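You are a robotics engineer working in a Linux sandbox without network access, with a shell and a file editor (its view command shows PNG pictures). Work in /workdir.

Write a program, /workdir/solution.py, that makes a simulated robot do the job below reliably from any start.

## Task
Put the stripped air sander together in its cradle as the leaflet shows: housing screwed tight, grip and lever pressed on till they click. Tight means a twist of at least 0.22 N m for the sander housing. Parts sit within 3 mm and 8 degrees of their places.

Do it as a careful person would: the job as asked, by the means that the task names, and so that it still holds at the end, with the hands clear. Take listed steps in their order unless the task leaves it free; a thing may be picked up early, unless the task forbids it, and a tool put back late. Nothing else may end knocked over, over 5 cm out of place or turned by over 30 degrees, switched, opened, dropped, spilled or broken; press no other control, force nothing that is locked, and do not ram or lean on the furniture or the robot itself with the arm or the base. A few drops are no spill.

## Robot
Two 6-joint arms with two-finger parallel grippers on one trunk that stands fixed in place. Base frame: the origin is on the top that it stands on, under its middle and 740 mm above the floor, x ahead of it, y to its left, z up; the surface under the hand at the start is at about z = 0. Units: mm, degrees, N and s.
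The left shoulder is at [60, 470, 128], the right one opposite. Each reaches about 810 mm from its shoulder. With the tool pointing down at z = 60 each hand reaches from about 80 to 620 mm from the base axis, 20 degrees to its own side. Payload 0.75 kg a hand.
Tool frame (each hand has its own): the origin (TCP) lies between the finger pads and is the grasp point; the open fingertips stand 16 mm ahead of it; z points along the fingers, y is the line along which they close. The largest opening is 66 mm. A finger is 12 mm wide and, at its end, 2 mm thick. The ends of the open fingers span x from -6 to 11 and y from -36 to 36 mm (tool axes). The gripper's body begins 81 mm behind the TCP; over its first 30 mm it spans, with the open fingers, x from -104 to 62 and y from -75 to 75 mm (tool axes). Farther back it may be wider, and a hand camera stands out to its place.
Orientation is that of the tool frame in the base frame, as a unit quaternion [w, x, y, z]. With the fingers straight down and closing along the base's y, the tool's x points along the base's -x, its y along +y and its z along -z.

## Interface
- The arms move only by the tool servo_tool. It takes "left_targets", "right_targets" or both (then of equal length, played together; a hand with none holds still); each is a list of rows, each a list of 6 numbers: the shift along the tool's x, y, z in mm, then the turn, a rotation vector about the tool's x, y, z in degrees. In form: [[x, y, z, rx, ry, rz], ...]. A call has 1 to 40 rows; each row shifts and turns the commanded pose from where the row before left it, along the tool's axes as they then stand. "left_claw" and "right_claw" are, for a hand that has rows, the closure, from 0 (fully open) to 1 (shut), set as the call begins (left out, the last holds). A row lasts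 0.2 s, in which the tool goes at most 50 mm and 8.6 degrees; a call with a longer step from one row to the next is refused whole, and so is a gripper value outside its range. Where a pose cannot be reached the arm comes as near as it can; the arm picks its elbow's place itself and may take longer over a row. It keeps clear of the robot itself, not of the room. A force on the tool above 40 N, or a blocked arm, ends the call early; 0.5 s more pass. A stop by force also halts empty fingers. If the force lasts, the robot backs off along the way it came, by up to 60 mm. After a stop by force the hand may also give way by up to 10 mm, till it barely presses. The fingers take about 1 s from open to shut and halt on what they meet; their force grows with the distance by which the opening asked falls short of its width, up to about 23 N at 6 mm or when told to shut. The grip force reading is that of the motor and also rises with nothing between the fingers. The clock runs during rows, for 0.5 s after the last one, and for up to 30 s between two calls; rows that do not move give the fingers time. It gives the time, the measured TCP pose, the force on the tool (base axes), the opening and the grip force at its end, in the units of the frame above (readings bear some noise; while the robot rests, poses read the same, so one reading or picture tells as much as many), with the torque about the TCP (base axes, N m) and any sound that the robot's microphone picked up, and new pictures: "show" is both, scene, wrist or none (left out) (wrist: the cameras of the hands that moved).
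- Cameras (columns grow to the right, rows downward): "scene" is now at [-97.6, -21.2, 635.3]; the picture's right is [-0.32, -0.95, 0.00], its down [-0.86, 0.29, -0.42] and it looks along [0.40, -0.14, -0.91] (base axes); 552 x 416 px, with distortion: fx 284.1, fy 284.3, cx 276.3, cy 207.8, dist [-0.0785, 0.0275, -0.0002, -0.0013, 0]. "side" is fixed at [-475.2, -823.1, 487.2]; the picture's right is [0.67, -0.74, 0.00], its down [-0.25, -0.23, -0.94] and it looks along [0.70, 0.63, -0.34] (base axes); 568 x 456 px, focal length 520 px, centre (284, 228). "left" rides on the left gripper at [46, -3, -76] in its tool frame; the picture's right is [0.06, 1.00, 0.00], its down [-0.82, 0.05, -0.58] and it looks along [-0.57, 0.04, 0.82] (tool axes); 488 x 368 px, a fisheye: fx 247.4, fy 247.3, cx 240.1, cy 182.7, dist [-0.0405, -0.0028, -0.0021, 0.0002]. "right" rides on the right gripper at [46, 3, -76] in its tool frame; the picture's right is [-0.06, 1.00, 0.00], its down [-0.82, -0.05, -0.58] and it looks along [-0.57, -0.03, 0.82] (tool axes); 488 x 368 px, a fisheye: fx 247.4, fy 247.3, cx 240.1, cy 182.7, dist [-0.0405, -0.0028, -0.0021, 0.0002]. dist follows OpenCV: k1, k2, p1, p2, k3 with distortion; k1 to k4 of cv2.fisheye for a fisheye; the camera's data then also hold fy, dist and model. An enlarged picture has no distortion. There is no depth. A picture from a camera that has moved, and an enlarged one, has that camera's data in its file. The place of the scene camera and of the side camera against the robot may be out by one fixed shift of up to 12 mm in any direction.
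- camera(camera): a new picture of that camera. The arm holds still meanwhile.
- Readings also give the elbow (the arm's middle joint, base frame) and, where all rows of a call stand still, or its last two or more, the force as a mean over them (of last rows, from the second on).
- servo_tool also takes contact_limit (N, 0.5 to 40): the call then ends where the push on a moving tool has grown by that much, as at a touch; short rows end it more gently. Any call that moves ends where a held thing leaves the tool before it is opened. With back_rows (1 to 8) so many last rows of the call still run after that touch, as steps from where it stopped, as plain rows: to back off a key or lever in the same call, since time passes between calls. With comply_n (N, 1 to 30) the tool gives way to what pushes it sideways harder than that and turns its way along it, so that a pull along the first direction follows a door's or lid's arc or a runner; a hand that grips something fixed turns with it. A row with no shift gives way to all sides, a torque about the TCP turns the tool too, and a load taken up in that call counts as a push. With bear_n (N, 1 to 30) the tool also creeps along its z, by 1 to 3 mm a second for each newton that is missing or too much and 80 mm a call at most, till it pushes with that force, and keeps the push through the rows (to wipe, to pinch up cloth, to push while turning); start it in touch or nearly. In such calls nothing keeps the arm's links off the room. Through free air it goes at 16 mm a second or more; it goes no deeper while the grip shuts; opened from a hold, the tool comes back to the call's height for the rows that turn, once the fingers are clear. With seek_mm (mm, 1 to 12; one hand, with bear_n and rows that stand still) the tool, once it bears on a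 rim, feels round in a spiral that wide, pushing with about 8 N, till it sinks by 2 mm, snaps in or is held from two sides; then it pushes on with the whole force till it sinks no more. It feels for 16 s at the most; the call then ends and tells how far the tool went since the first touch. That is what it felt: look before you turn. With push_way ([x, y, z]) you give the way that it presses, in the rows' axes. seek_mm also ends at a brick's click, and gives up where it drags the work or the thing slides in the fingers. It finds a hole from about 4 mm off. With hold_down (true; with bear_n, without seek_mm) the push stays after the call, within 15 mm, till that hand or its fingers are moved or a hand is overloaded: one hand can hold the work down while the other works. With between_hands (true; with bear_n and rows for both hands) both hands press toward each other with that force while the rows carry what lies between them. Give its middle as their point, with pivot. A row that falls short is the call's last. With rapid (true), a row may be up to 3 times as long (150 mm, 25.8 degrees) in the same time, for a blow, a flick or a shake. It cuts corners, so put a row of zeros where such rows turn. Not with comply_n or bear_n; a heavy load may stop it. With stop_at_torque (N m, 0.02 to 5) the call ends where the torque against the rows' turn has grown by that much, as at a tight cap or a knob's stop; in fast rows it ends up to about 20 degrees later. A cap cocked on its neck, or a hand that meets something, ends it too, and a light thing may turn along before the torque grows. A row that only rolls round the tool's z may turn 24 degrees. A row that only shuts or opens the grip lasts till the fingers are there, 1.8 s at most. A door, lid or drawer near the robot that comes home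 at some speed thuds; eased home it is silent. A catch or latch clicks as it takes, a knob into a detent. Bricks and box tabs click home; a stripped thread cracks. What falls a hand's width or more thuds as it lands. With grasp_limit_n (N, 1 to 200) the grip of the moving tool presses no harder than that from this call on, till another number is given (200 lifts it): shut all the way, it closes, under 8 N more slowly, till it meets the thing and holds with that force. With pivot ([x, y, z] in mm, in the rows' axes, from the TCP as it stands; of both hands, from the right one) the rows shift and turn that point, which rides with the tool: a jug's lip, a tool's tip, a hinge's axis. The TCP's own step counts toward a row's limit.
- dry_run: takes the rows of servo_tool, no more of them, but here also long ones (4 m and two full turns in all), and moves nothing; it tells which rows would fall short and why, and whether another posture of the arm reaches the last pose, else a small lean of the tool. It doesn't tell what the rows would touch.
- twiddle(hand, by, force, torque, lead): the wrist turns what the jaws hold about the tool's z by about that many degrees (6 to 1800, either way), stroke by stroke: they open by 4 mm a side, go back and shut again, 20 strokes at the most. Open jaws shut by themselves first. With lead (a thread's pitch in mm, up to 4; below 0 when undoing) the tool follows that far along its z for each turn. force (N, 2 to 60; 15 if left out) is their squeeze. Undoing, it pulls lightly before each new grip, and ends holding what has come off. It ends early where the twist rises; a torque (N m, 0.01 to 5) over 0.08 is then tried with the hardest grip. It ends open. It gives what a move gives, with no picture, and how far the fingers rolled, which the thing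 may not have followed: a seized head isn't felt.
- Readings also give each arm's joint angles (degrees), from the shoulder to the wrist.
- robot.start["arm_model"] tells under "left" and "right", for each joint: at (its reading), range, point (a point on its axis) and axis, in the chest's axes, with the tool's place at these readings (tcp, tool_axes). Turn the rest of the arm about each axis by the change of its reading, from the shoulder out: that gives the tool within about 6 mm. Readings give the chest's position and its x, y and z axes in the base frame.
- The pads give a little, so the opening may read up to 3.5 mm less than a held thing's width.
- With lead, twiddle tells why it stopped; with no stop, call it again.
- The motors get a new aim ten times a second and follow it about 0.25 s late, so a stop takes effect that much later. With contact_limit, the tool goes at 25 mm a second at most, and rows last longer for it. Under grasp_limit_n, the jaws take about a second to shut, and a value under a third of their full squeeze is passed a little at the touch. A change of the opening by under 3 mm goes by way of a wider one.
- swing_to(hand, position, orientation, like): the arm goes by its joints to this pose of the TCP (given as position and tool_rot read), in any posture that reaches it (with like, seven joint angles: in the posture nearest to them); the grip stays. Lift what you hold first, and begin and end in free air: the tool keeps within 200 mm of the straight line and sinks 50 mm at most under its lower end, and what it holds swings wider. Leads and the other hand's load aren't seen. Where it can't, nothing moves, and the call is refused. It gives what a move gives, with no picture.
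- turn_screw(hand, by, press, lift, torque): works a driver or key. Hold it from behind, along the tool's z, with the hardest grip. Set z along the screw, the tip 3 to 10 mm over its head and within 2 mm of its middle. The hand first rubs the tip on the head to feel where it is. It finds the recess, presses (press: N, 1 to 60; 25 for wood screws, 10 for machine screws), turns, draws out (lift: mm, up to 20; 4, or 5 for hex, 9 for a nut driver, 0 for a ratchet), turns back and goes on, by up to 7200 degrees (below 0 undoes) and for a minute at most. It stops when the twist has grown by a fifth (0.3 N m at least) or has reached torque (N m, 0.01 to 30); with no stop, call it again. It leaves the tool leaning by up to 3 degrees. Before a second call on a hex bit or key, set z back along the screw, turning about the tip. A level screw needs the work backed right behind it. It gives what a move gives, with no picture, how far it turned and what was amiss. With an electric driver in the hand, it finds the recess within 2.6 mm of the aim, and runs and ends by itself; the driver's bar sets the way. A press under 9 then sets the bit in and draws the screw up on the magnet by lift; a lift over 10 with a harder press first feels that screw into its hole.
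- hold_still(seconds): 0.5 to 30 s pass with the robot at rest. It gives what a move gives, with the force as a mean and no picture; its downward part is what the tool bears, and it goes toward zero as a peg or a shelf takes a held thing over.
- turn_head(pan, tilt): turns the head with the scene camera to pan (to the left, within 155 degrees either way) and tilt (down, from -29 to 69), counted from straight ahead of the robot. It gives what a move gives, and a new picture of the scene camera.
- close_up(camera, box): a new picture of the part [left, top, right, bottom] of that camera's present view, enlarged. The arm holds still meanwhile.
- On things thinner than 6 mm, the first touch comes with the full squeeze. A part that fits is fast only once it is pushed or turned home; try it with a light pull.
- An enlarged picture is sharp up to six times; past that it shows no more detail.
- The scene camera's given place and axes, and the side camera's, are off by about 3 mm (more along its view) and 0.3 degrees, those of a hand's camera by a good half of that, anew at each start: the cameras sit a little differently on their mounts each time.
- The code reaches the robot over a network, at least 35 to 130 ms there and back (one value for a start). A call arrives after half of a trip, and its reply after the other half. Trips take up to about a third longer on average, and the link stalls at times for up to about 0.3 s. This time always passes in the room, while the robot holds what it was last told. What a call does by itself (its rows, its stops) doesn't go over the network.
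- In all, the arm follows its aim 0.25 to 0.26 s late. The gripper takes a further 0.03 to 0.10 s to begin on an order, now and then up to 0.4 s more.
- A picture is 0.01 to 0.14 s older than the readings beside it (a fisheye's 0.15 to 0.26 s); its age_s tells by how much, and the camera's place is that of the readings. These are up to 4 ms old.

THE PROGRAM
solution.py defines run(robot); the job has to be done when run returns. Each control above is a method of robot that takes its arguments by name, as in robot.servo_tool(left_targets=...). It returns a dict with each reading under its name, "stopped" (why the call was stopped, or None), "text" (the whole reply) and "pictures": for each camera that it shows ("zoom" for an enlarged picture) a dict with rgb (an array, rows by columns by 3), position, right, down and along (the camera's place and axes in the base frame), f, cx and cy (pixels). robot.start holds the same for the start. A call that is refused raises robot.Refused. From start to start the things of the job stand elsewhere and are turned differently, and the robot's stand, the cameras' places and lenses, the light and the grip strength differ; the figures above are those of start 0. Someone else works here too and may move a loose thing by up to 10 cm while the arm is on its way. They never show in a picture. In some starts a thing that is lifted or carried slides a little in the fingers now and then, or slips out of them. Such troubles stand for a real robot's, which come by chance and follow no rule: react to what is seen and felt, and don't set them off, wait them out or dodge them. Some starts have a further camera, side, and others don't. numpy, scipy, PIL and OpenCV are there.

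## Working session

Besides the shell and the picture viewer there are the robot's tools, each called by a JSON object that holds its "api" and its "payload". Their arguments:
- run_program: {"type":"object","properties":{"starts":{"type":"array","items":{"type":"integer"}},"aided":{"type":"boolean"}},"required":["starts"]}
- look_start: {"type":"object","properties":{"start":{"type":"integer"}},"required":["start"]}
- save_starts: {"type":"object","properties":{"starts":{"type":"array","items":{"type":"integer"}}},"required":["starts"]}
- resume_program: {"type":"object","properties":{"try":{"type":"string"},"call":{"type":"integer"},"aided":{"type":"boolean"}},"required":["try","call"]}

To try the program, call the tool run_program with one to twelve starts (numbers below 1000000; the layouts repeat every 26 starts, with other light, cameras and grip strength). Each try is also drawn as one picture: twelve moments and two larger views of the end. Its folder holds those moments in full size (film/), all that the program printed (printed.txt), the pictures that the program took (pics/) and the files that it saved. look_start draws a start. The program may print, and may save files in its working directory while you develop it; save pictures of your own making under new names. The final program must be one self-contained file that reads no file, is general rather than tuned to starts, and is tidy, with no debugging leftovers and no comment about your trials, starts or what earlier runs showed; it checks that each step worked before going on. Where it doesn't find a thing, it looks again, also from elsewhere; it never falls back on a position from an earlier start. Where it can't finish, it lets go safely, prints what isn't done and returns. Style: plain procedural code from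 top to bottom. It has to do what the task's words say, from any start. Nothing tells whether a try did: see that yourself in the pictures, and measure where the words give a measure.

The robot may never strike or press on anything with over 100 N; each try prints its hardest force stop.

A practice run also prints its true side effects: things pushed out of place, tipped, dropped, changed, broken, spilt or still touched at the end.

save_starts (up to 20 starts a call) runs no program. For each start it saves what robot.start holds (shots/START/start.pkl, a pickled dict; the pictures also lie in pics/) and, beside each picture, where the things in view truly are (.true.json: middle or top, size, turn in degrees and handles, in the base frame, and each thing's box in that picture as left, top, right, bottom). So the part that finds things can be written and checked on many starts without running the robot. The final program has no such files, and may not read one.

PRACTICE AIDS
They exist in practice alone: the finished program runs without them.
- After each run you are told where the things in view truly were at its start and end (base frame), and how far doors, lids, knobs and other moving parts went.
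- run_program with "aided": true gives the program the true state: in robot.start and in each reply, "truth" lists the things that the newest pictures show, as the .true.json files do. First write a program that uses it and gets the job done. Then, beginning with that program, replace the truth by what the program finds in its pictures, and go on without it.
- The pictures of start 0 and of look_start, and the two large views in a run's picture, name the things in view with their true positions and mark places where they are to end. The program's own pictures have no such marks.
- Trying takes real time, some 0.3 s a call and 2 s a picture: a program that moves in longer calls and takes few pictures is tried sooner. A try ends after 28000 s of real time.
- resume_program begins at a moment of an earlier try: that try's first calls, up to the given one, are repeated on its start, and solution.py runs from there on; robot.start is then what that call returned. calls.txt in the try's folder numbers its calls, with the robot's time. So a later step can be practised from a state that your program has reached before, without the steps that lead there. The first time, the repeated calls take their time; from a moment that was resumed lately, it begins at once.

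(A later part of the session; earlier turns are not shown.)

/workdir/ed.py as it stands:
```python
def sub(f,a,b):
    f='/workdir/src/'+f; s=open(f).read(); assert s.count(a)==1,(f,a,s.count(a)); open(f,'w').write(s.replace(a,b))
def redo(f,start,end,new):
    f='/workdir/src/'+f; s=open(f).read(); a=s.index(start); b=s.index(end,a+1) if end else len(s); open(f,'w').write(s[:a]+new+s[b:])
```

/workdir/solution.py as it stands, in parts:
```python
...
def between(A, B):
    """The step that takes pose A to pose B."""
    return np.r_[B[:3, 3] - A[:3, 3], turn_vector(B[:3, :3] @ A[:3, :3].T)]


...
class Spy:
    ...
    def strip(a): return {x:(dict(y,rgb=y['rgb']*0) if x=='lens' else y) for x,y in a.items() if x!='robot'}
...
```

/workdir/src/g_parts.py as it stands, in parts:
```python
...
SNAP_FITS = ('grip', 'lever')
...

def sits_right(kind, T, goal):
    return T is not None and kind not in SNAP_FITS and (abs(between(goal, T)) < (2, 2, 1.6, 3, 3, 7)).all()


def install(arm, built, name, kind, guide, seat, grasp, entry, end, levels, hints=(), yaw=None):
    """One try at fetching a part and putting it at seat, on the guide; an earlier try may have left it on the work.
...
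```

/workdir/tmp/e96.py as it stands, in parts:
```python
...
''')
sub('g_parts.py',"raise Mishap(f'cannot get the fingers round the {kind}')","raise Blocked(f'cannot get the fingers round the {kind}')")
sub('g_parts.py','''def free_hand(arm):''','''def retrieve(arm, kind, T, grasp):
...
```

```bash
cd /workdir && cat src/e_look.py src/f_survey.py; cat build.py; cat src/x_dev.py; ./p.sh 042 113 4 200 | head -60
```

```text
# ---------------------------------------------------------------- looking and calibrating

CALIBRATED = (1.5, 1.5, 1.5, 0.3, 0.3, 0.3)
RIGID = (0, 0, 0, 0, 0, 0)


def enlarge(robot, camera, lens, T, middle, radius):
    """A close-up of a ball in the camera's view."""
    height, width = lens['rgb'].shape[:2]
    pixels = project(lens, T, middle + apply(frame(T[:3, :3]), ring(radius, 0, n=12)))
    centre = (pixels.min(0) + pixels.max(0)) / 2
    half = np.clip(np.ptp(pixels, axis=0).max() / 2, 35, height / 2 - 1)
    centre = np.clip(centre, half, np.array([width, height]) - half)
    box = np.r_[centre - half, centre + half].astype(int).tolist()
    return robot.close_up(camera=camera, box=box)['pictures']['zoom']


def look(arm, *details):
    """A shot from the hand camera, with a close-up for each (point, radius)."""
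    robot, hand = arm['robot'], arm['hand']
    T = tool_pose(arm) @ arm['mount']
    views = [robot.camera(camera=hand)['pictures'][hand]]
    views += [enlarge(robot, hand, arm['lens'], T, np.asarray(point, float), radius) for point, radius in details]
    return {'views': views, 'T': T, 'slack': np.array(CALIBRATED)}


def hand_in(arm, shot):
    return {'kind': 'hand', 'model': hand_model(arm['gap']), 'T': shot['T'] @ inv(arm['mount']), 'slack': np.zeros(6)}


def believe(arm, shot):
    """Correct the arm's model so that it agrees with the camera pose that a fit has found."""
    arm['fix'] = between(model_pose(arm['hand'], arm['errors'], arm['q']), shot['T'] @ inv(arm['mount']))


def find_fingertips(arm):
    """The camera is not quite where it is said to be: measure it against the fingers."""
    shot = dict(look(arm, (apply(tool_pose(arm), TIP), 42)), slack=np.zeros(6))
    fingers = dict(hand_in(arm, shot), slack=np.array([4, 4, 4, 0, 0, 0.0]))
    fit(shot, [fingers], (4, 3, 2, 1, 0.5, 0.4, 0.4))
    if fingers['match'] > 0.6:
        arm['mount'] = inv(fingers['T']) @ shot['T']
    return fingers['match'] > 0.6


def viewpoint(point, yaw, lean, distance):
    """A tool pose from which the hand camera has a clear view of a point that far ahead."""
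    R = rz(yaw) @ ry(180 - lean)
    return frame(R, np.asarray(point, float) - R @ [8 - 0.17 * distance, 0, distance])


def sight_board(arm, kinds, T, spread):
    """Where the camera is against a board that should lie within spread of T; None if it isn't seen."""
    shot = look(arm, (T[:3, 3], 135))
    screens = [hand_in(arm, shot)]
    for _, guess in scan(shot['views'][0], shot['T'], kinds, T[:2, 3], spread, 3, yaw_of(T) + np.arange(-9, 10, 1.5))[:2]:
        trial = dict(shot, T=T @ inv(guess) @ shot['T'], slack=np.array([25, 25, 12, 4, 4, 4.0]))
        screens = [hand_in(arm, trial)]
        things = [body(kind, T) for kind in kinds]
        fit(trial, things, (10, 8, 6, 4, 3, 2, 1.2, 0.8, 0.8), screens)
        if things[0]['match'] > 0.7:
            return inv(T) @ trial['T']
    return None


def calibrate(arm, boards, sightings):
    """Find the joints' errors and the boards' places that explain all sightings (name, q, camera on board)."""
    names = sorted({name for name, _, _ in sightings})
    expected = np.r_[1, 1.5, 1.5, 2, 2, 2, 0.5, 0.5, 0.5, 0.5, 0.8, 0.2, 0.2, 0.2, [8, 8, 1] * len(names)]

    def placed(x):
        return {name: moved(boards[name], [dx, dy, 0, 0, 0, da]) for name, (dx, dy, da) in zip(names, x[14:].reshape(-1, 3))}

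    def misses(x):
        places = placed(x)
        steps = [between(model_pose(arm['hand'], x[:14], q) @ arm['mount'] @ inv(seen), places[name])
                 for name, q, seen in sightings]
        return np.r_[(np.array(steps) / [0.5, 0.5, 0.5, 0.2, 0.2, 0.15]).ravel(), x / expected]

    result = least_squares(misses, np.zeros(len(expected)), loss='soft_l1', f_scale=2, max_nfev=30)
    arm['errors'], arm['fix'] = result.x[:14], np.zeros(6)
    return placed(result.x)


# ---------------------------------------------------------------- finding the way about

PARKED = {'left': tool_at([300, 440, 260], -8), 'right': tool_at([300, -470, 290], 0)}
BOARDS = {'cradle': (['cradle', 'foot'], 360), 'tray': (['tray'], 180), 'holder': (['holder'], 180), 'rest': (['rest'], 180)}


def find_boards(robot):
    """The boards' places from the head camera, which turns to look again for any that it misses."""
    boards = {}
    for pan, tilt in ((-10, 62), (-35, 60), (25, 60)):
        view = robot.turn_head(pan=pan, tilt=tilt)['pictures']['scene']
        eye = camera_pose(view)
        for name, (kinds, period) in BOARDS.items():
            for _, rough in [] if name in boards else scan(view, eye, kinds, (250, -80), 480, 4, np.arange(0, period, 4))[:2]:
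                zoom = enlarge(robot, 'scene', view, eye, rough[:3, 3], 150)
                board = body(name, scan(zoom, eye, kinds, rough[:2, 3], 12, 3, np.arange(0, period, 2))[0][1], (8, 8, 0, 0, 0, 3))
                fit({'views': [view], 'T': eye, 'slack': np.zeros(6)}, [board], (6, 4, 4))
                if board['match'] > 0.55:
                    boards[name] = board['T']
                    break
        if len(boards) == len(BOARDS):
            return boards
    raise Mishap('cannot see the ' + ', '.join(name for name in BOARDS if name not in boards))


def lean_to_reach(hand, point):
    """How far the fingers must lean forward for the arm to work at a point, neither stretched nor cramped."""
    return float(np.interp(norm(point[:2] - shoulder(hand)[:2]), [115, 200, 525, 640], [-30, 0, 0, 30]))


def survey(arm, boards, views):
    """Calibrate an arm on views (board, turn, distance) of the boards; gives their places as this arm has them."""
    hand, sightings, places = arm['hand'], [], dict(boards)
    have_fingertips = False
    for name, roll, distance in views:
        middle = places[name][:3, 3]
        lean = lean_to_reach(hand, middle) * 1.2
        move(arm, viewpoint(middle, bearing_from(hand, middle) + roll, lean, distance), pace=36)
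        have_fingertips = have_fingertips or find_fingertips(arm)
        seen = sight_board(arm, BOARDS[name][0], places[name], 60)
        if seen is not None:
            sightings.append((name, arm['q'], seen))
            places.update(calibrate(arm, boards, sightings))
    if len(sightings) < 3 or not have_fingertips:
        raise Mishap(f'the {hand} hand camera cannot make out the boards')
    return places


"""python3 build.py [job.py ...] [final] [state.pkl] [only=1,2,3]"""
import sys,glob,base64,zlib,pickle
args=sys.argv[1:]; final='final' in args; extra=[a for a in args if a.endswith('.py')]
s=''.join(open(f).read() for f in sorted(glob.glob('src/[a-h]_*.py'))+extra)
if not final:
    st=[a for a in args if a.endswith('.pkl')]; only=[a[5:] for a in args if a.startswith('only=')]
    s+='\nRESUME='+(repr(base64.b64encode(zlib.compress(open(st[0],'rb').read()))) if st else 'None')+'\nONLY='+(f'[{only[0]}]' if only else 'None')+'\n'+open('src/x_dev.py').read()
    if 'drops' in args: s+=open('src/y_drop.py').read()
    if st: print('resume at call',pickle.load(open(st[0],'rb'))[1])
open('solution.py','w').write(s); compile(s,'solution.py','exec'); print(len(s.split('\n')),'lines')
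import pickle, time, base64, zlib
from PIL import Image
np.set_printoptions(precision=2,suppress=True,linewidth=200)
DEV=dict(n=0,calls=0,log=[],t=0,tag='')
_fit=fit
def slim(shot): return dict(shot,views=[{k:v for k,v in w.items() if isinstance(k,str)} for w in shot['views']])
def bare(t): return {k:v for k,v in t.items() if k!='model'}
def fit(shot,things,reaches,screens=()):
    before=dict(shot=slim(shot),things=[bare(t) for t in things],reaches=reaches,screens=[bare(t) for t in screens],tag=DEV['tag'],gap=DEV.get('gap'),call=DEV['calls'])
    _fit(shot,things,reaches,screens)
    DEV['n']+=1; name=f"f{DEV['n']:03d}_{things[-1]['kind'].replace(' ','')}"
    before['after']=dict(T=shot['T'],things=[bare(t) for t in things])
    if DEV.get('quiet',(0,0))[0]==DEV['calls'] and DEV['quiet'][1]>14 and things[-1]['match']<.7: return
    DEV['quiet']=(DEV['calls'],DEV['quiet'][1]+1 if DEV.get('quiet',(0,0))[0]==DEV['calls'] else 0); pickle.dump(before,open(name+'.pkl','wb'))
    print(f"   [{name} c{DEV['calls']}]",between(before['shot']['T'],shot['T']) if shot['slack'].any() else '',*[f"{t['kind']} m{t['match']:.2f}/{t['seen']} {between(b['T'],t['T']) if t['slack'].any() else ''}" for t,b in zip(things,before['things'])])
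_hand_model=hand_model
def hand_model(gap): DEV['gap']=gap; return _hand_model(gap)
_settle=settle
def settle(arm,goal,point=FINGERTIPS,*a,**k):
    c=DEV['calls']; DEV['watch']=(arm,goal,point,[]); ok=_settle(arm,goal,point,*a,**k); W=DEV.pop('watch')[3]
    print(f"   settle c{DEV['calls']} {ok}",*[w[:3].round(1) for w in W],W[-1][3:].round(1)); DEV['goal']=goal; return ok
_note=note
def note(arm,reply):
    r=_note(arm,reply)
    if 'watch' in DEV: a,g,p,W=DEV['watch']; W.append(between(g,tool_pose(a)@p))
    return r
_lower=lower
def lower(arm,z,point=FINGERTIPS,*a,**k):
    g=DEV.get('goal',tool_pose(arm)@point); g=raised(g,z-g[2,3]); DEV['watch']=(arm,g,point,[]); ok=_lower(arm,z,point,*a,**k); W=DEV.pop('watch')[3]
    print(f"   lower to {z:.1f} c{DEV['calls']} {ok}",*[w[:3].round(1) for w in W],W[-1][3:].round(1) if W else '','F',DEV['last'].get(arm['hand']+'_force')); return ok
class Spy:
    def __init__(s,r): s.r=r; s.start=r.start; s.Refused=r.Refused
    def __getattr__(s,name):
        def call(**kw):
            DEV['calls']+=1; r=getattr(s.r,name)(**kw); DEV['t']=r.get('time_s',DEV['t'])
            if 'time_s' in r and 'left_force' in r: DEV['last']=r
            if 'truth' in r: DEV['truth']=r['truth']
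            extra=[l for l in r['text'].split('\n') if not l.startswith(('time_s','left_','right_','chest','head pan','taken','left joints allow','right joints allow'))]
            if extra and name not in('camera','close_up'): print(f"   <{name} c{DEV['calls']}>",*extra,sep=' | ')
            return r
        return call
def snap(name,camera,point,radius):
    r=DEV['robot']; v=r.camera(camera=camera)['pictures'][camera]
    Image.fromarray(enlarge(r,camera,v,camera_pose(v),np.array(point,float),radius)['rgb']).save(name+'.png')
def keep(bench,k,tag=''):
    def strip(a): return {x:(dict(y,rgb=y['rgb']*0) if x=='lens' else y) for x,y in a.items() if x!='robot'}
    pickle.dump((k,DEV['calls'],{x:(strip(y) if x in SIDE else y) for x,y in bench.items() if x!='robot'}),open(f'state_{k}{tag}.pkl','wb')); print(f"== step {k}{tag} at call {DEV['calls']} t {DEV['t']}")
def logged(name,show):
    f=globals()[name]
    def g(*a,**k):
        r=f(*a,**k); print(f"   {name} c{DEV['calls']}",show(r,*a)); return r
    globals()[name]=g
logged('take_hold',lambda r,arm,*a:arm['gap'])
logged('check_held',lambda r,arm,*a:(arm['held'][:3,3],arm['held'][2,:3],arm['gap']))
logged('inspect',lambda r,arm,kind,built,guide,seat,grasp:(kind,None if r is None else between(placed(arm,built,guide)@seat,r),None if r is None else between(placed(arm,built,'foot'),r)[[2,5]]))
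logged('roll',lambda r,arm,*a:(round(arm['q'][5],1),r['right_moment'][2]))
logged('read_rotor',lambda r,bench:(r,bench['empty'],round(yaw_of(bench['built']['rotor'][1]),1)))
logged('wiggle',lambda r,arm,*a:a)
logged('press_home',lambda r,arm:(r,round(height(arm,arm['held']),1),DEV['last']['right_force']))
_try=try_step
if RESUME is not None:
    def new_arm(robot,hand): return {'robot':robot}
NAMES=[s[0] for s in STEPS]; DEV['sum']=[]
def try_step(bench,name,step,*details):
    k=NAMES.index(name)
    if RESUME is not None and 'resumed' not in DEV:
        DEV['resumed'],DEV['calls'],old=pickle.loads(zlib.decompress(base64.b64decode(RESUME))); DEV['last']=bench['robot'].start
        for x,y in old.items():
            if x in SIDE: bench[x].update(y); bench[x].setdefault('trouble spots',[])
            else: bench[x]=y
    if k<DEV.get('resumed',0) or (k and ONLY is not None and k not in ONLY): return True
    keep(bench,k); DEV['bench'],DEV['k']=bench,k
    def spy(*a):
        try: return step(*a)
        except Exception as e: DEV['sum'].append(f"{name} c{DEV['calls']}: {e}"); raise
    return _try(bench,name,spy,*details)
_run=run
def run(robot):
    t0=time.time(); DEV['robot']=Spy(robot)
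    try: _run(DEV['robot'])
    except Exception as e:
        import traceback; tb=traceback.extract_tb(e.__traceback__); DEV['sum'].append(f"FAILED {e!r} {[(f.name,f.lineno) for f in tb[2:]]}")
    print(' '*2600); print('real',round(time.time()-t0),'|',' | '.join(filter(None,DEV['sum']))[:900])

if RESUME is not None:
    _fh=free_hand
    def free_hand(arm):
        _fh(arm); DEV['frees']=DEV.get('frees',0)+1
        if DEV['frees']>=2: raise RuntimeError('enough')
== step 4 at call 187 t 229.5
   [f039_rotor c190]  rotor m0.86/158 [-0.38 -0.24  0.01  0.    0.    0.17]
   [f040_rotor c193]  rotor m0.95/158 [ 0.23  0.67 -0.23  0.    0.   -1.17]
   settle c194 True [ 0.5 -0.2  3.4] [ 0.  -0.1  0.1]
   lower to 33.8 c198 True [-0.5 -0.1 10.6] [-0.7  0.3  2.5] [-0.6 -0.3  1. ] [-0.4 -0.4  0.2] [ 0.  -0.1  0.1] F [1.0, -0.6, 2.3]
   take_hold c200 30.9
   [f041_foot c205] [ 0.23 -0.29  1.7  -0.02 -0.01 -0.08] cradle m0.97/97  foot m0.77/154 [ 0.02 -0.01  0.    0.    0.   -0.09]
   [f042_rotor c205]  rotor m0.92/158 [-0.02  0.02  0.02  0.06 -0.16  0.24]
   check_held c205 (array([ 4.59,  0.07, 31.01]), array([ 0.13,  0.05, -0.99]), 30.9)
   settle c206 True [0.5 0.2 1.7] [ 0.1  0.1 -0. ]
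rotor: Mishap('DROP rotor')
DROPPED 4 rotor row 34 from [267. -48. 100.] [{'centre': [270.0, -49.0, 68.0], 'size': [32.0, 32.0, 22.0], 'yaw': -100.0, 'tilt': 0, 'foot_top_z': [57.0, 79.0]}, {'centre': [87.0, -106.0, 21.0], 'size
== step 4d at call 214 t 265.3
   [f043_foot c218] [-0.2   0.38 -1.04  0.03 -0.06 -0.03] cradle m1.00/128  foot m0.89/189 [ 0.03  0.02  0.    0.    0.   -0.01]
   [f044_rotor c218]  rotor m0.94/140 [ 0.06 -0.42  0.54  0.1  -0.12 -8.65]
   inspect c218 ('rotor', array([ 0.06, -0.42,  0.54,  0.1 , -0.12, -8.65]), array([57.54, -8.65]))
   [f045_rotor c221]  rotor m0.72/158 [ 0.34  0.25 -0.37  0.   -0.    0.03]
   settle c222 True [ 0.6 -0.1  3. ] [-0.1 -0.1  0.1]
   lower to 73.2 c225 False [ 0.4  0.4 10.1] [ 0.7 -0.7  6.5] [ 0.8 -0.9  6.6] [-0.6 -0.3  0.2] F [0.5, -0.6, 11.2]
rotor: Mishap('cannot get the fingers round the rotor')
   [f046_foot c234] [-0.02  0.05  0.05 -0.04 -0.   -0.01] cradle m1.00/128  foot m0.88/188 [-0.   -0.08  0.    0.    0.    0.07]
   [f047_rotor c234]  rotor m0.94/140 [ 0.07 -0.43  0.47  0.07 -0.12 -8.67]
   inspect c234 ('rotor', array([ 0.07, -0.43,  0.47,  0.07, -0.12, -8.67]), array([57.47, -8.67]))
   [f048_rotor c237]  rotor m0.73/158 [ 0.29  0.25 -0.51 -0.   -0.   -0.01]
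   settle c238 True [0.8 0.4 3.3] [ 0.   0.1 -0. ]
   lower to 73.0 c241 False [ 0.5  0.7 11. ] [1.  0.3 7.1] [ 1.2 -0.1  7. ] [-0.6 -0.3  0.1] F [0.4, 0.4, 12.4]
rotor: Mishap('cannot get the fingers round the rotor')
   [f049_foot c250] [ 0.04 -0.   -0.24  0.03 -0.03 -0.05] cradle m1.00/130  foot m0.88/190 [-0.   -0.07  0.    0.    0.   -0.02]
   [f050_rotor c250]  rotor m0.96/140 [-0.02 -0.47  0.39  0.1  -0.05 -8.65]
   inspect c250 ('rotor', array([-0.02, -0.47,  0.39,  0.1 , -0.05, -8.65]), array([57.39, -8.65]))
   [f051_rotor c253]  rotor m0.73/158 [ 0.39  0.37 -0.38 -0.   -0.   -0.01]
   settle c254 True [-0.7  0.4  2.4] [-0.1 -0.1  0.2]
   lower to 73.0 c257 False [-0.3 -0.4 10.3] [ 0.1 -1.2  6.8] [ 0.2 -1.2  6.8] [-1.  -0.4  0.3] F [1.1, 0.0, 13.3]
rotor: Mishap('cannot get the fingers round the rotor')
== step 11 at call 262 t 340.6
   [f052_upperplate c265]  upper plate m0.87/296 [-0.64  0.81 -0.11  0.    0.    2.53]
   [f053_upperplate c265]  upper plate m0.87/296 
   [f054_upperplate c268]  upper plate m0.95/296 [ 0.6   1.12 -0.19  0.    0.    0.48]
   [f055_upperplate c268]  upper plate m0.92/296 
   settle c269 True [0.1 0.8 2.9] [-0.   0.2  0.8]
   lower to 18.7 c273 True [-0.2 -0.  12.6] [ 0.3 -0.3  5.3] [ 0.4 -0.6  1.1] [-0.4 -0.2 -0.5] [-0.   0.1  0.6] F [1.5, -0.1, 1.8]
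   take_hold c275 49.1
   [f056_foot c280] [-0.12 -0.15  0.    0.    0.05  0.08] cradle m1.00/87  foot m0.90/143 [-0.   -0.09  0.    0.    0.   -0.06]
   [f057_upperplate c280]  upper plate m0.95/296 [-1.75 -0.47  0.86 -0.48 -0.01 -1.19]
   check_held c280 (array([ 3.72,  0.11, 14.86]), array([ 0.13,  0.05, -0.99]), 49.1)
upper plate: Mishap('DROP upper plate')
DROPPED 11 upper plate row 40 from [265. -40. 103.] [{'centre': [269.0, -50.0, 53.0], 'size': [50.0, 50.0, 9.0], 'yaw': -90.0, 'tilt': 180, 'foot_top_z': [48.0, 57.0]}, {'centre': [238.0, 30.0, 30.0],
== step 11d at call 290 t 379.2
   [f058_foot c294] [ 0.37  0.    0.14 -0.07  0.09 -0.02] cradle m0.91/130  foot m0.89/164 [-0.02  0.14  0.    0.    0.   -0.18]
   [f059_upperplate c294]  upper plate m0.33/296 [-0.69 -0.09 -2.58  2.01 -0.49 -0.89]
   [f060_upperplate c294]  upper plate m0.38/296 [ 0.11 -0.19 -6.31 -0.6  -1.59  0.83]
   [f061_upperplate c294]  upper plate m0.20/296 [-0.6   0.79  2.82 -1.15 -0.02  0.11]
   [f062_upperplate c294]  upper plate m0.25/296 [-0.91 -0.06 -2.19  1.28  0.18 -2.02]
   [f063_upperplate c294]  upper plate m0.16/296 [-0.18  0.08  0.19 -0.05 -0.52  0.07]
   [f064_upperplate c294]  upper plate m0.27/296 [-0.52  0.86 -0.02 -0.63 -0.33 -0.58]
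   [f065_upperplate c294]  upper plate m0.16/296 [ 0.36 -0.18  2.   -0.    0.12 -0.41]
   [f066_upperplate c294]  upper plate m0.17/296 [-0.03 -0.01  0.94  0.02  0.12  1.97]
   [f067_upperplate c294]  upper plate m0.10/296 [-0.23  0.43 -1.74 -0.06  0.09 -0.55]
   [f068_upperplate c294]  upper plate m0.14/296 [ 0.2   0.07 -0.54  0.27 -0.03 -0.45]
   [f069_upperplate c294]  upper plate m0.17/296 [-0.65  0.14 -0.32 -0.15 -0.08  0.3 ]
```

```bash
cd /workdir && cat > tmp/e101.py <<'EOF'
from ed import *
sub('g_parts.py', """def sits_right(kind, T, goal):
    return T is not None and kind not in SNAP_FITS and (abs(between(goal, T)) < (2, 2, 1.6, 3, 3, 7)).all()
""", """def sits_right(kind, T, goal):
    \"\"\"Whether a part is in its place; the rotor is free to spin, and a snap fit has to be heard.\"\"\"
    limits = (2, 2, 1.6, 3, 3, 45 if kind == 'rotor' else 7)
    return T is not None and kind not in SNAP_FITS and (abs(between(goal, T)) < limits).all()
""")
EOF
PYTHONPATH=. python3 tmp/e101.py && python3 - <<'EOF'
s=open('/workdir/build.py').read()
s=s.replace("s=''.join(open(f).read() for f in sorted(glob.glob('src/[a-h]_*.py'))+extra)","s='\\n\\n\\n'.join(open(f).read().strip('\\n') for f in sorted(glob.glob('src/[a-h]_*.py'))+extra)+'\\n'")
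open('/workdir/build.py','w').write(s)
EOF
python3 build.py final && python3 -m pyflakes solution.py 2>&1 | head; awk 'length>132' solution.py | wc -l; grep -n "print(" solution.py
```

```text
1507 lines
python3.13: No module named pyflakes
0
1491:            print(f'{name}: {mishap}')
1501:            print('Not done: ' + ', '.join(name for name, *_ in STEPS[number:]))
1504:        print('The sander is assembled.')
```

```bash
cd /workdir
cp -r src src_ctx10 && python3 build.py
```

```text
1599 lines
```

{"api": "run_program", "payload": {"starts": [130,131,132,133,134,135,136,137,138,139,140,141]}}

```text
start 130: the program ran to its end; ended at 926 s after 661 calls; force stops 0; side effects: none; picture: runs/045_start130/film.png
truly, at the start (base frame, mm): ball bearing middle [185.0, 88.0, 22.0], turned -105.0 degrees; ball bearing middle [205.0, 165.0, 22.0], turned -105.0 degrees; bronze end plate middle [226.0, 242.0, 23.0], turned -75.0 degrees; motor cylinder middle [283.0, 145.0, 29.0], turned -80.0 degrees; slotted rotor middle [262.0, 67.0, 29.0], turned -95.0 degrees; bronze end plate middle [303.0, 222.0, 23.0], turned -145.0 degrees; rotor vane middle [94.0, -171.0, 21.0], turned -122.0 degrees; rotor vane middle [77.0, -198.0, 21.0], turned -122.0 degrees; rotor vane middle [60.0, -225.0, 21.0], turned -122.0 degrees; rotor vane middle [43.0, -252.0, 21.0], turned -122.0 degrees; rotor vane middle [26.0, -279.0, 21.0], turned -122.0 degrees; sander housing middle [336.0, -309.0, 32.0], turned -68.0 degrees; palm grip middle [340.0, -458.0, 24.0], turned -84.0 degrees; paddle lever middle [272.0, -464.0, 36.0], turned -84.0 degrees; lever rest middle [310.0, -461.0, 28.0], turned -84.0 degrees; leaflet middle [550.0, -410.0, 133.0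], turned -100.0 degrees
truly, at the end (base frame, mm): ball bearing middle [219.0, -101.0, 88.0], turned -106.0 degrees; ball bearing middle [219.0, -101.0, 48.0], turned -114.0 degrees; bronze end plate middle [219.0, -101.0, 53.0], turned -91.0 degrees; motor cylinder middle [219.0, -101.0, 68.0], turned -91.0 degrees; slotted rotor middle [220.0, -101.0, 68.0], turned -90.0 degrees; bronze end plate middle [219.0, -101.0, 84.0], turned -91.0 degrees; sander housing middle [218.0, -129.0, 72.0], turned -93.0 degrees; palm grip middle [219.0, -101.0, 108.0], turned -54.0 degrees; paddle lever middle [218.0, -121.0, 100.0], turned -93.0 degrees; lever rest middle [309.0, -461.0, 28.0], turned -84.0 degrees; leaflet middle [550.0, -410.0, 133.0], turned -100.0 degrees; motor parts board middle [244.0, 155.0, 9.0], turned -105.0 degrees; vane holder middle [64.0, -229.0, 9.0], turned -121.0 degrees
                                                                                                                                                                                                                                                                                                                                                                                                                                                                                                                                                                                                                                                                                                                                                                                                                                                                                                                                                                                                                                                                                                                                                                                                                                                                                                                                                                                                                                                                                                                                            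                                                                                                                                                                                                                                                                                                                                                                                                                                                                                                                                                                                                                                                                                                                                                                                                                                                                                                                                                                                                                                          
real 1522 |

start 131: the program ran to its end; ended at 995 s after 678 calls; force stops 0; side effects: none; picture: runs/045_start131/film.png
truly, at the start (base frame, mm): ball bearing middle [279.0, 74.0, 22.0], turned -77.0 degrees; ball bearing middle [262.0, 152.0, 22.0], turned -77.0 degrees; bronze end plate middle [244.0, 230.0, 23.0], turned -47.0 degrees; motor cylinder middle [340.0, 170.0, 29.0], turned -52.0 degrees; slotted rotor middle [357.0, 92.0, 29.0], turned -67.0 degrees; bronze end plate middle [322.0, 248.0, 23.0], turned -117.0 degrees; rotor vane middle [89.0, -231.0, 21.0], turned -86.0 degrees; rotor vane middle [91.0, -263.0, 21.0], turned -86.0 degrees; rotor vane middle [93.0, -295.0, 21.0], turned -86.0 degrees; rotor vane middle [96.0,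 -327.0, 21.0], turned -86.0 degrees; sander housing middle [358.0, -322.0, 32.0], turned -59.0 degrees; palm grip middle [304.0, -483.0, 24.0], turned -88.0 degrees; paddle lever middle [236.0, -484.0, 36.0], turned -88.0 degrees; sander foot middle [270.0, -88.0, 47.0], turned -90.0 degrees; leaflet middle [593.0, -390.0, 133.0], turned -104.0 degrees; motor parts board middle [301.0, 161.0, 9.0], turned -77.0 degrees
truly, at the end (base frame, mm): ball bearing middle [269.0, -101.0, 88.0], turned -86.0 degrees; ball bearing middle [269.0, -101.0, 48.0], turned -91.0 degrees; bronze end plate middle [269.0, -101.0, 53.0], turned -91.0 degrees; motor cylinder middle [269.0, -101.0, 68.0], turned -90.0 degrees; slotted rotor middle [269.0, -101.0, 68.0], turned -89.0 degrees; bronze end plate middle [269.0, -101.0, 84.0], turned -90.0 degrees; sander housing middle [269.0, -129.0, 72.0], turned -92.0 degrees; palm grip middle [269.0, -101.0, 108.0], turned -61.0 degrees; paddle lever middle [268.0, -121.0, 100.0], turned -91.0 degrees; lever rest middle [273.0, -484.0, 28.0], turned -89.0 degrees; leaflet middle [593.0, -390.0, 133.0], turned -104.0 degrees; motor parts board middle [300.0, 161.0, 9.0], turned -77.0 degrees; vane holder middle [88.0, -264.0, 9.0], turned -86.0 degrees
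                                                                                                                                                                                                                                                                                                                                                                                                                                                                                                                                                                                                                                                                                                                                                                                                                                                                                                                                                                                                                                                                                                                                                                                                                                                                                                                                                                                                                                                                                                                                                                                                                                                                                                                                                                                                                                                                                                                                                                                                                                                                                                                                                                                                                                                                                                                                                                                                                                                                                                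                                                                                      
real 1630 |

start 132: the program ran to its end; ended at 915 s after 634 calls; force stops 0; side effects: none; picture: runs/045_start132/film.png
truly, at the start (base frame, mm): ball bearing middle [243.0, 101.0, 22.0], turned -101.0 degrees; ball bearing middle [258.0, 180.0, 22.0], turned -101.0 degrees; bronze end plate middle [273.0, 258.0, 23.0], turned -71.0 degrees; motor cylinder middle [337.0, 165.0, 29.0], turned -76.0 degrees; slotted rotor middle [322.0, 86.0, 29.0], turned -91.0 degrees; bronze end plate middle [352.0, 243.0, 23.0], turned -141.0 degrees; rotor vane middle [210.0, -234.0, 21.0], turned -99.0 degrees; rotor vane middle [205.0, -266.0, 21.0], turned -99.0 degrees; rotor vane middle [201.0, -298.0, 21.0], turned -99.0 degrees; rotor vane middle [196.0, -329.0, 21.0], turned -99.0 degrees; rotor vane middle [191.0, -361.0, 21.0], turned -99.0 degrees; sander housing middle [397.0, -249.0, 32.0], turned -112.0 degrees; palm grip middle [404.0, -448.0, 24.0], turned -78.0 degrees; paddle lever middle [338.0, -461.0, 36.0], turned -78.0 degrees; lever rest middle [375.0, -454.0, 28.0], turned -78.0 degrees; vane holder middle [201.0, -298.0, 9.0], turned -99.0 degrees
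truly, at the end (base frame, mm): ball bearing middle [269.0, -101.0, 88.0], turned -107.0 degrees; ball bearing middle [269.0, -101.0, 48.0], turned -116.0 degrees; bronze end plate middle [269.0, -101.0, 53.0], turned -91.0 degrees; motor cylinder middle [270.0, -101.0, 68.0], turned -93.0 degrees; slotted rotor middle [270.0, -101.0, 68.0], turned -92.0 degrees; bronze end plate middle [269.0, -101.0, 84.0], turned -90.0 degrees; sander housing middle [268.0, -129.0, 72.0], turned -93.0 degrees; palm grip middle [269.0, -101.0, 108.0], turned -57.0 degrees; paddle lever middle [268.0, -121.0, 100.0], turned -93.0 degrees; lever rest middle [374.0, -454.0, 28.0], turned -79.0 degrees; leaflet middle [583.0, -495.0, 133.0], turned -83.0 degrees; vane holder middle [200.0, -297.0, 9.0], turned -99.0 degrees; motor parts board middle [297.0, 172.0, 9.0], turned -101.0 degrees
                                                                                                                                                                                                                                                                                                                                                                                                                                                                                                                                                                                                                                                                                                                                                                                                                                                                                                                                                                                                                                                                                                                                                                                                                                                                                                                                                                                                                                                                                                                                                                      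                                                                                                                                                                                                                                                                                                                                                                                                                                                                                                                                                                                                                                                                                                                                                                                                                                                                                                                                                                                                                
real 1511 |

start 133: the program ran to its end; ended at 950 s after 680 calls; force stops 0; side effects: none; picture: runs/045_start133/film.png
truly, at the start (base frame, mm): ball bearing middle [243.0, 112.0, 22.0], turned -96.0 degrees; ball bearing middle [252.0, 192.0, 22.0], turned -96.0 degrees; bronze end plate middle [260.0, 271.0, 23.0], turned -66.0 degrees; motor cylinder middle [331.0, 183.0, 29.0], turned -71.0 degrees; slotted rotor middle [323.0, 104.0, 29.0], turned -86.0 degrees; bronze end plate middle [340.0, 263.0, 23.0], turned -136.0 degrees; rotor vane middle [150.0, -73.0, 21.0], turned -119.0 degrees; rotor vane middle [134.0, -101.0, 21.0], turned -119.0 degrees; rotor vane middle [119.0, -129.0, 21.0], turned -119.0 degrees; rotor vane middle [103.0, -157.0, 21.0], turned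 -119.0 degrees; rotor vane middle [87.0, -185.0, 21.0], turned -119.0 degrees; sander housing middle [329.0, -291.0, 32.0], turned -94.0 degrees; palm grip middle [303.0, -441.0, 24.0], turned -70.0 degrees; paddle lever middle [239.0, -464.0, 36.0], turned -70.0 degrees; sander foot middle [270.0, -38.0, 47.0], turned -90.0 degrees; motor parts board middle [292.0, 188.0, 9.0], turned -96.0 degrees
truly, at the end (base frame, mm): ball bearing middle [269.0, -51.0, 88.0], turned -102.0 degrees; ball bearing middle [269.0, -51.0, 48.0], turned -113.0 degrees; bronze end plate middle [269.0, -51.0, 53.0], turned -91.0 degrees; motor cylinder middle [269.0, -51.0, 68.0], turned -91.0 degrees; slotted rotor middle [269.0, -51.0, 68.0], turned -95.0 degrees; bronze end plate middle [269.0, -51.0, 84.0], turned -90.0 degrees; sander housing middle [269.0, -79.0, 72.0], turned -90.0 degrees; palm grip middle [270.0, -51.0, 108.0], turned -57.0 degrees; paddle lever middle [269.0, -71.0, 100.0], turned -90.0 degrees; lever rest middle [274.0, -452.0, 28.0], turned -69.0 degrees; leaflet middle [539.0, -390.0, 133.0], turned -87.0 degrees; motor parts board middle [292.0, 188.0, 9.0], turned -96.0 degrees
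                                                                                                                                                                                                                                                                                                                                                                                                                                                                                                                                                                                                                                                                                                                                                                                                                                                                                                                                                                                                                                                                                                                                                                                                                                                                                                                                                                                                                                                                                                                                                                                                                                                                                                                                                                                                                                                                                                                                                                                                                                                                                                                                                                                                                                                                                                                                                                                                                                                                                                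                                                                                      
real 1579 |

start 134: the program ran to its end; ended at 957 s after 683 calls; force stops 0; side effects: none; picture: runs/045_start134/film.png
truly, at the start (base frame, mm): ball bearing middle [284.0, 137.0, 22.0], turned -80.0 degrees; ball bearing middle [270.0, 216.0, 22.0], turned -80.0 degrees; bronze end plate middle [256.0, 295.0, 23.0], turned -50.0 degrees; motor cylinder middle [349.0, 230.0, 29.0], turned -55.0 degrees; slotted rotor middle [363.0, 151.0, 29.0], turned -70.0 degrees; bronze end plate middle [335.0, 309.0, 23.0], turned -120.0 degrees; rotor vane middle [178.0, -194.0, 21.0], turned -96.0 degrees; rotor vane middle [175.0, -226.0, 21.0], turned -96.0 degrees; rotor vane middle [172.0, -258.0, 21.0], turned -96.0 degrees; rotor vane middle [168.0, -289.0, 21.0], turned -96.0 degrees; rotor vane middle [165.0, -321.0, 21.0], turned -96.0 degrees; sander housing middle [313.0, -280.0, 32.0], turned -84.0 degrees; palm grip middle [280.0, -482.0, 24.0], turned -125.0 degrees; paddle lever middle [225.0, -443.0, 36.0], turned -125.0 degrees; motor parts board middle [310.0, 223.0, 9.0], turned -80.0 degrees; vane holder middle [172.0, -258.0, 9.0], turned -96.0 degrees
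truly, at the end (base frame, mm): ball bearing middle [269.0, -51.0, 88.0], turned -93.0 degrees; ball bearing middle [269.0, -50.0, 48.0], turned -98.0 degrees; bronze end plate middle [269.0, -50.0, 53.0], turned -90.0 degrees; motor cylinder middle [269.0, -50.0, 68.0], turned -89.0 degrees; slotted rotor middle [269.0, -51.0, 68.0], turned -93.0 degrees; bronze end plate middle [269.0, -51.0, 84.0], turned -90.0 degrees; rotor vane middle [262.0, -60.0, 68.0], turned -129.0 degrees; rotor vane middle [276.0, -61.0, 68.0], turned 123.0 degrees; rotor vane middle [258.0, -47.0, 68.0], turned -20.0 degrees; rotor vane middle [281.0, -48.0, 68.0], turned -166.0 degrees; rotor vane middle [270.0, -37.0, 68.0], turned -91.0 degrees; sander housing middle [270.0, -79.0, 72.0], turned -88.0 degrees; palm grip middle [269.0, -51.0, 108.0], turned 3.0 degrees; paddle lever middle [270.0, -71.0, 100.0], turned -88.0 degrees; lever rest middle [287.0, -467.0, 28.0], turned -125.0 degrees; leaflet middle [513.0, -427.0, 133.0], turned -98.0 degrees
                                                                                                                                                                                                                                                                                                                                                                                                                                                                                                                                                                                                                                                                                                                                                                                                                                                                                                                                                                                                                                                                                                                                                                                                                                                                                                                                                                                              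                                                                                                                                                                                                                                                                                                                                                                                                                                                                                                                                                                                                                                                                                                                                                                                                                                                                                                                                                                                                                                                                                                                                                                                        
real 1565 |

start 135: the program ran to its end; ended at 1214 s after 850 calls; force stops 0; side effects: none; picture: runs/045_start135/film.png
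truly, at the start (base frame, mm): ball bearing middle [236.0, 114.0, 22.0], turned -110.0 degrees; ball bearing middle [264.0, 189.0, 22.0], turned -110.0 degrees; bronze end plate middle [292.0, 264.0, 23.0], turned -80.0 degrees; motor cylinder middle [339.0, 161.0, 29.0], turned -85.0 degrees; slotted rotor middle [311.0, 86.0, 29.0], turned -100.0 degrees; bronze end plate middle [367.0, 236.0, 23.0], turned -150.0 degrees; rotor vane middle [271.0, -219.0, 21.0], turned -110.0 degrees; rotor vane middle [260.0, -249.0, 21.0], turned -110.0 degrees; rotor vane middle [249.0, -279.0, 21.0], turned -110.0 degrees; rotor vane middle [239.0, -309.0, 21.0], turned -110.0 degrees; rotor vane middle [228.0, -339.0, 21.0], turned -110.0 degrees; sander housing middle [361.0, -199.0, 32.0], turned -75.0 degrees; palm grip middle [296.0, -464.0, 24.0], turned -94.0 degrees; paddle lever middle [228.0, -459.0, 36.0], turned -94.0 degrees; sander foot middle [220.0, -88.0, 47.0], turned -90.0 degrees; leaflet middle [528.0, -495.0, 133.0], turned -89.0 degrees
truly, at the end (base frame, mm): ball bearing middle [219.0, -101.0, 88.0], turned -119.0 degrees; ball bearing middle [219.0, -101.0, 48.0], turned -131.0 degrees; bronze end plate middle [219.0, -101.0, 53.0], turned -91.0 degrees; motor cylinder middle [218.0, -101.0, 68.0], turned -87.0 degrees; slotted rotor middle [220.0, -101.0, 68.0], turned -92.0 degrees; bronze end plate middle [219.0, -101.0, 84.0], turned -89.0 degrees; rotor vane middle [226.0, -110.0, 68.0], turned 128.0 degrees; rotor vane middle [232.0, -97.0, 68.0], turned -163.0 degrees; sander housing middle [221.0, -129.0, 72.0], turned -87.0 degrees; palm grip middle [219.0, -101.0, 108.0], turned 8.0 degrees; paddle lever middle [220.0, -121.0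, 100.0], turned -87.0 degrees; lever rest middle [281.0, -466.0, 28.0], turned -95.0 degrees; leaflet middle [528.0, -495.0, 133.0], turned -89.0 degrees; vane holder middle [250.0, -281.0, 9.0], turned -110.0 degrees; motor parts board middle [301.0, 175.0, 9.0], turned -110.0 degrees
                                                                                                                                                                                                                                                                                                                                                                                                                                                                                                                                                                                                                                                                                                                                                                                                                                                                                                                                                                                                                                                                                                                                                                                                                                                                                                                                                                                                                                                                                                                                                                                                                                                                                                                                                                                                                                                                                                                                                                                                                                                                                                                                                                                                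                                                                                                                                                                                                                                                                                                                                        
real 1888 | lower bearing c173: the bearing does not go in

start 136: the program ran to its end; ended at 962 s after 670 calls; force stops 0; side effects: none; picture: runs/045_start136/film.png
truly, at the start (base frame, mm): ball bearing middle [257.0, 164.0, 22.0], turned -91.0 degrees; ball bearing middle [259.0, 244.0, 22.0], turned -91.0 degrees; bronze end plate middle [261.0, 324.0, 23.0], turned -61.0 degrees; motor cylinder middle [339.0, 242.0, 29.0], turned -66.0 degrees; slotted rotor middle [337.0, 162.0, 29.0], turned -81.0 degrees; bronze end plate middle [341.0, 322.0, 23.0], turned -131.0 degrees; rotor vane middle [113.0, -161.0, 21.0], turned -91.0 degrees; rotor vane middle [112.0, -193.0, 21.0], turned -91.0 degrees; rotor vane middle [112.0, -225.0, 21.0], turned -91.0 degrees; rotor vane middle [111.0, -257.0, 21.0], turned -91.0 degrees; rotor vane middle [110.0, -289.0, 21.0], turned -91.0 degrees; sander housing middle [324.0, -268.0, 32.0], turned -90.0 degrees; palm grip middle [324.0, -476.0, 24.0], turned -106.0 degrees; paddle lever middle [259.0, -457.0, 36.0], turned -106.0 degrees; sander foot middle [270.0, -38.0, 47.0], turned -90.0 degrees; motor parts board middle [299.0, 243.0, 9.0], turned -91.0 degrees
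truly, at the end (base frame, mm): ball bearing middle [269.0, -50.0, 48.0], turned -103.0 degrees; ball bearing middle [269.0, -51.0, 88.0], turned -111.0 degrees; bronze end plate middle [269.0, -50.0, 53.0], turned -91.0 degrees; motor cylinder middle [269.0, -51.0, 68.0], turned -91.0 degrees; slotted rotor middle [269.0, -51.0, 68.0], turned -96.0 degrees; bronze end plate middle [269.0, -51.0, 84.0], turned -90.0 degrees; rotor vane middle [282.0, -48.0, 68.0], turned -170.0 degrees; rotor vane middle [271.0, -39.0, 68.0], turned -95.0 degrees; sander housing middle [268.0, -79.0, 72.0], turned -93.0 degrees; palm grip middle [269.0, -51.0, 108.0], turned 4.0 degrees; paddle lever middle [268.0, -71.0, 100.0], turned -92.0 degrees; lever rest middle [294.0, -469.0, 28.0], turned -107.0 degrees; motor parts board middle [299.0, 243.0, 9.0], turned -91.0 degrees; leaflet middle [608.0, -449.0, 133.0], turned -104.0 degrees; vane holder middle [113.0, -227.0, 9.0], turned -92.0 degrees
                                                                                                                                                                                                                                                                                                                                                                                                                                                                                                                                                                                                                                                                                                                                                                                                                                                                                                                                                                                                                                                                                                                                                                                                                                                                                                                                                                                                                                                   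                                                                                                                                                                                                                                                                                                                                                                                                                                                                                                                                                                                                                                                                                                                                                                                                                                                                                                                                                                                                                                                                                                                                   
real 1546 |

start 137: the program ran to its end; ended at 1020 s after 709 calls; force stops 0; side effects: none; picture: runs/045_start137/film.png
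truly, at the start (base frame, mm): ball bearing middle [270.0, 148.0, 22.0], turned -91.0 degrees; ball bearing middle [271.0, 228.0, 22.0], turned -91.0 degrees; bronze end plate middle [273.0, 308.0, 23.0], turned -61.0 degrees; motor cylinder middle [351.0, 226.0, 29.0], turned -66.0 degrees; slotted rotor middle [350.0, 146.0, 29.0], turned -81.0 degrees; bronze end plate middle [353.0, 306.0, 23.0], turned -131.0 degrees; rotor vane middle [113.0, -122.0, 21.0], turned -67.0 degrees; rotor vane middle [126.0, -152.0, 21.0], turned -67.0 degrees; rotor vane middle [138.0, -181.0, 21.0], turned -67.0 degrees; rotor vane middle [150.0, -211.0, 21.0], turned -67.0 degrees; rotor vane middle [162.0, -241.0, 21.0], turned -67.0 degrees; sander housing middle [345.0, -280.0, 32.0], turned -73.0 degrees; palm grip middle [322.0, -436.0, 24.0], turned -65.0 degrees; paddle lever middle [260.0, -464.0, 36.0], turned -65.0 degrees; sander foot middle [270.0, -38.0, 47.0], turned -90.0 degrees; motor parts board middle [311.0, 227.0, 9.0], turned -91.0 degrees
truly, at the end (base frame, mm): ball bearing middle [269.0, -51.0, 88.0], turned -104.0 degrees; ball bearing middle [269.0, -51.0, 48.0], turned -112.0 degrees; bronze end plate middle [269.0, -51.0, 53.0], turned -92.0 degrees; motor cylinder middle [269.0, -51.0, 68.0], turned -92.0 degrees; slotted rotor middle [269.0, -51.0, 68.0], turned -96.0 degrees; bronze end plate middle [269.0, -51.0, 84.0], turned -92.0 degrees; rotor vane middle [261.0, -60.0, 68.0], turned -130.0 degrees; rotor vane middle [282.0, -49.0, 68.0], turned -171.0 degrees; rotor vane middle [270.0, -40.0, 68.0], turned -95.0 degrees; sander housing middle [268.0, -79.0, 72.0], turned -92.0 degrees; palm grip middle [269.0, -51.0, 108.0], turned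 -56.0 degrees; paddle lever middle [269.0, -71.0, 100.0], turned -92.0 degrees; lever rest middle [293.0, -449.0, 28.0], turned -65.0 degrees; motor parts board middle [312.0, 228.0, 9.0], turned -92.0 degrees; leaflet middle [594.0, -401.0, 133.0], turned -107.0 degrees; vane holder middle [136.0, -188.0, 9.0], turned -67.0 degrees
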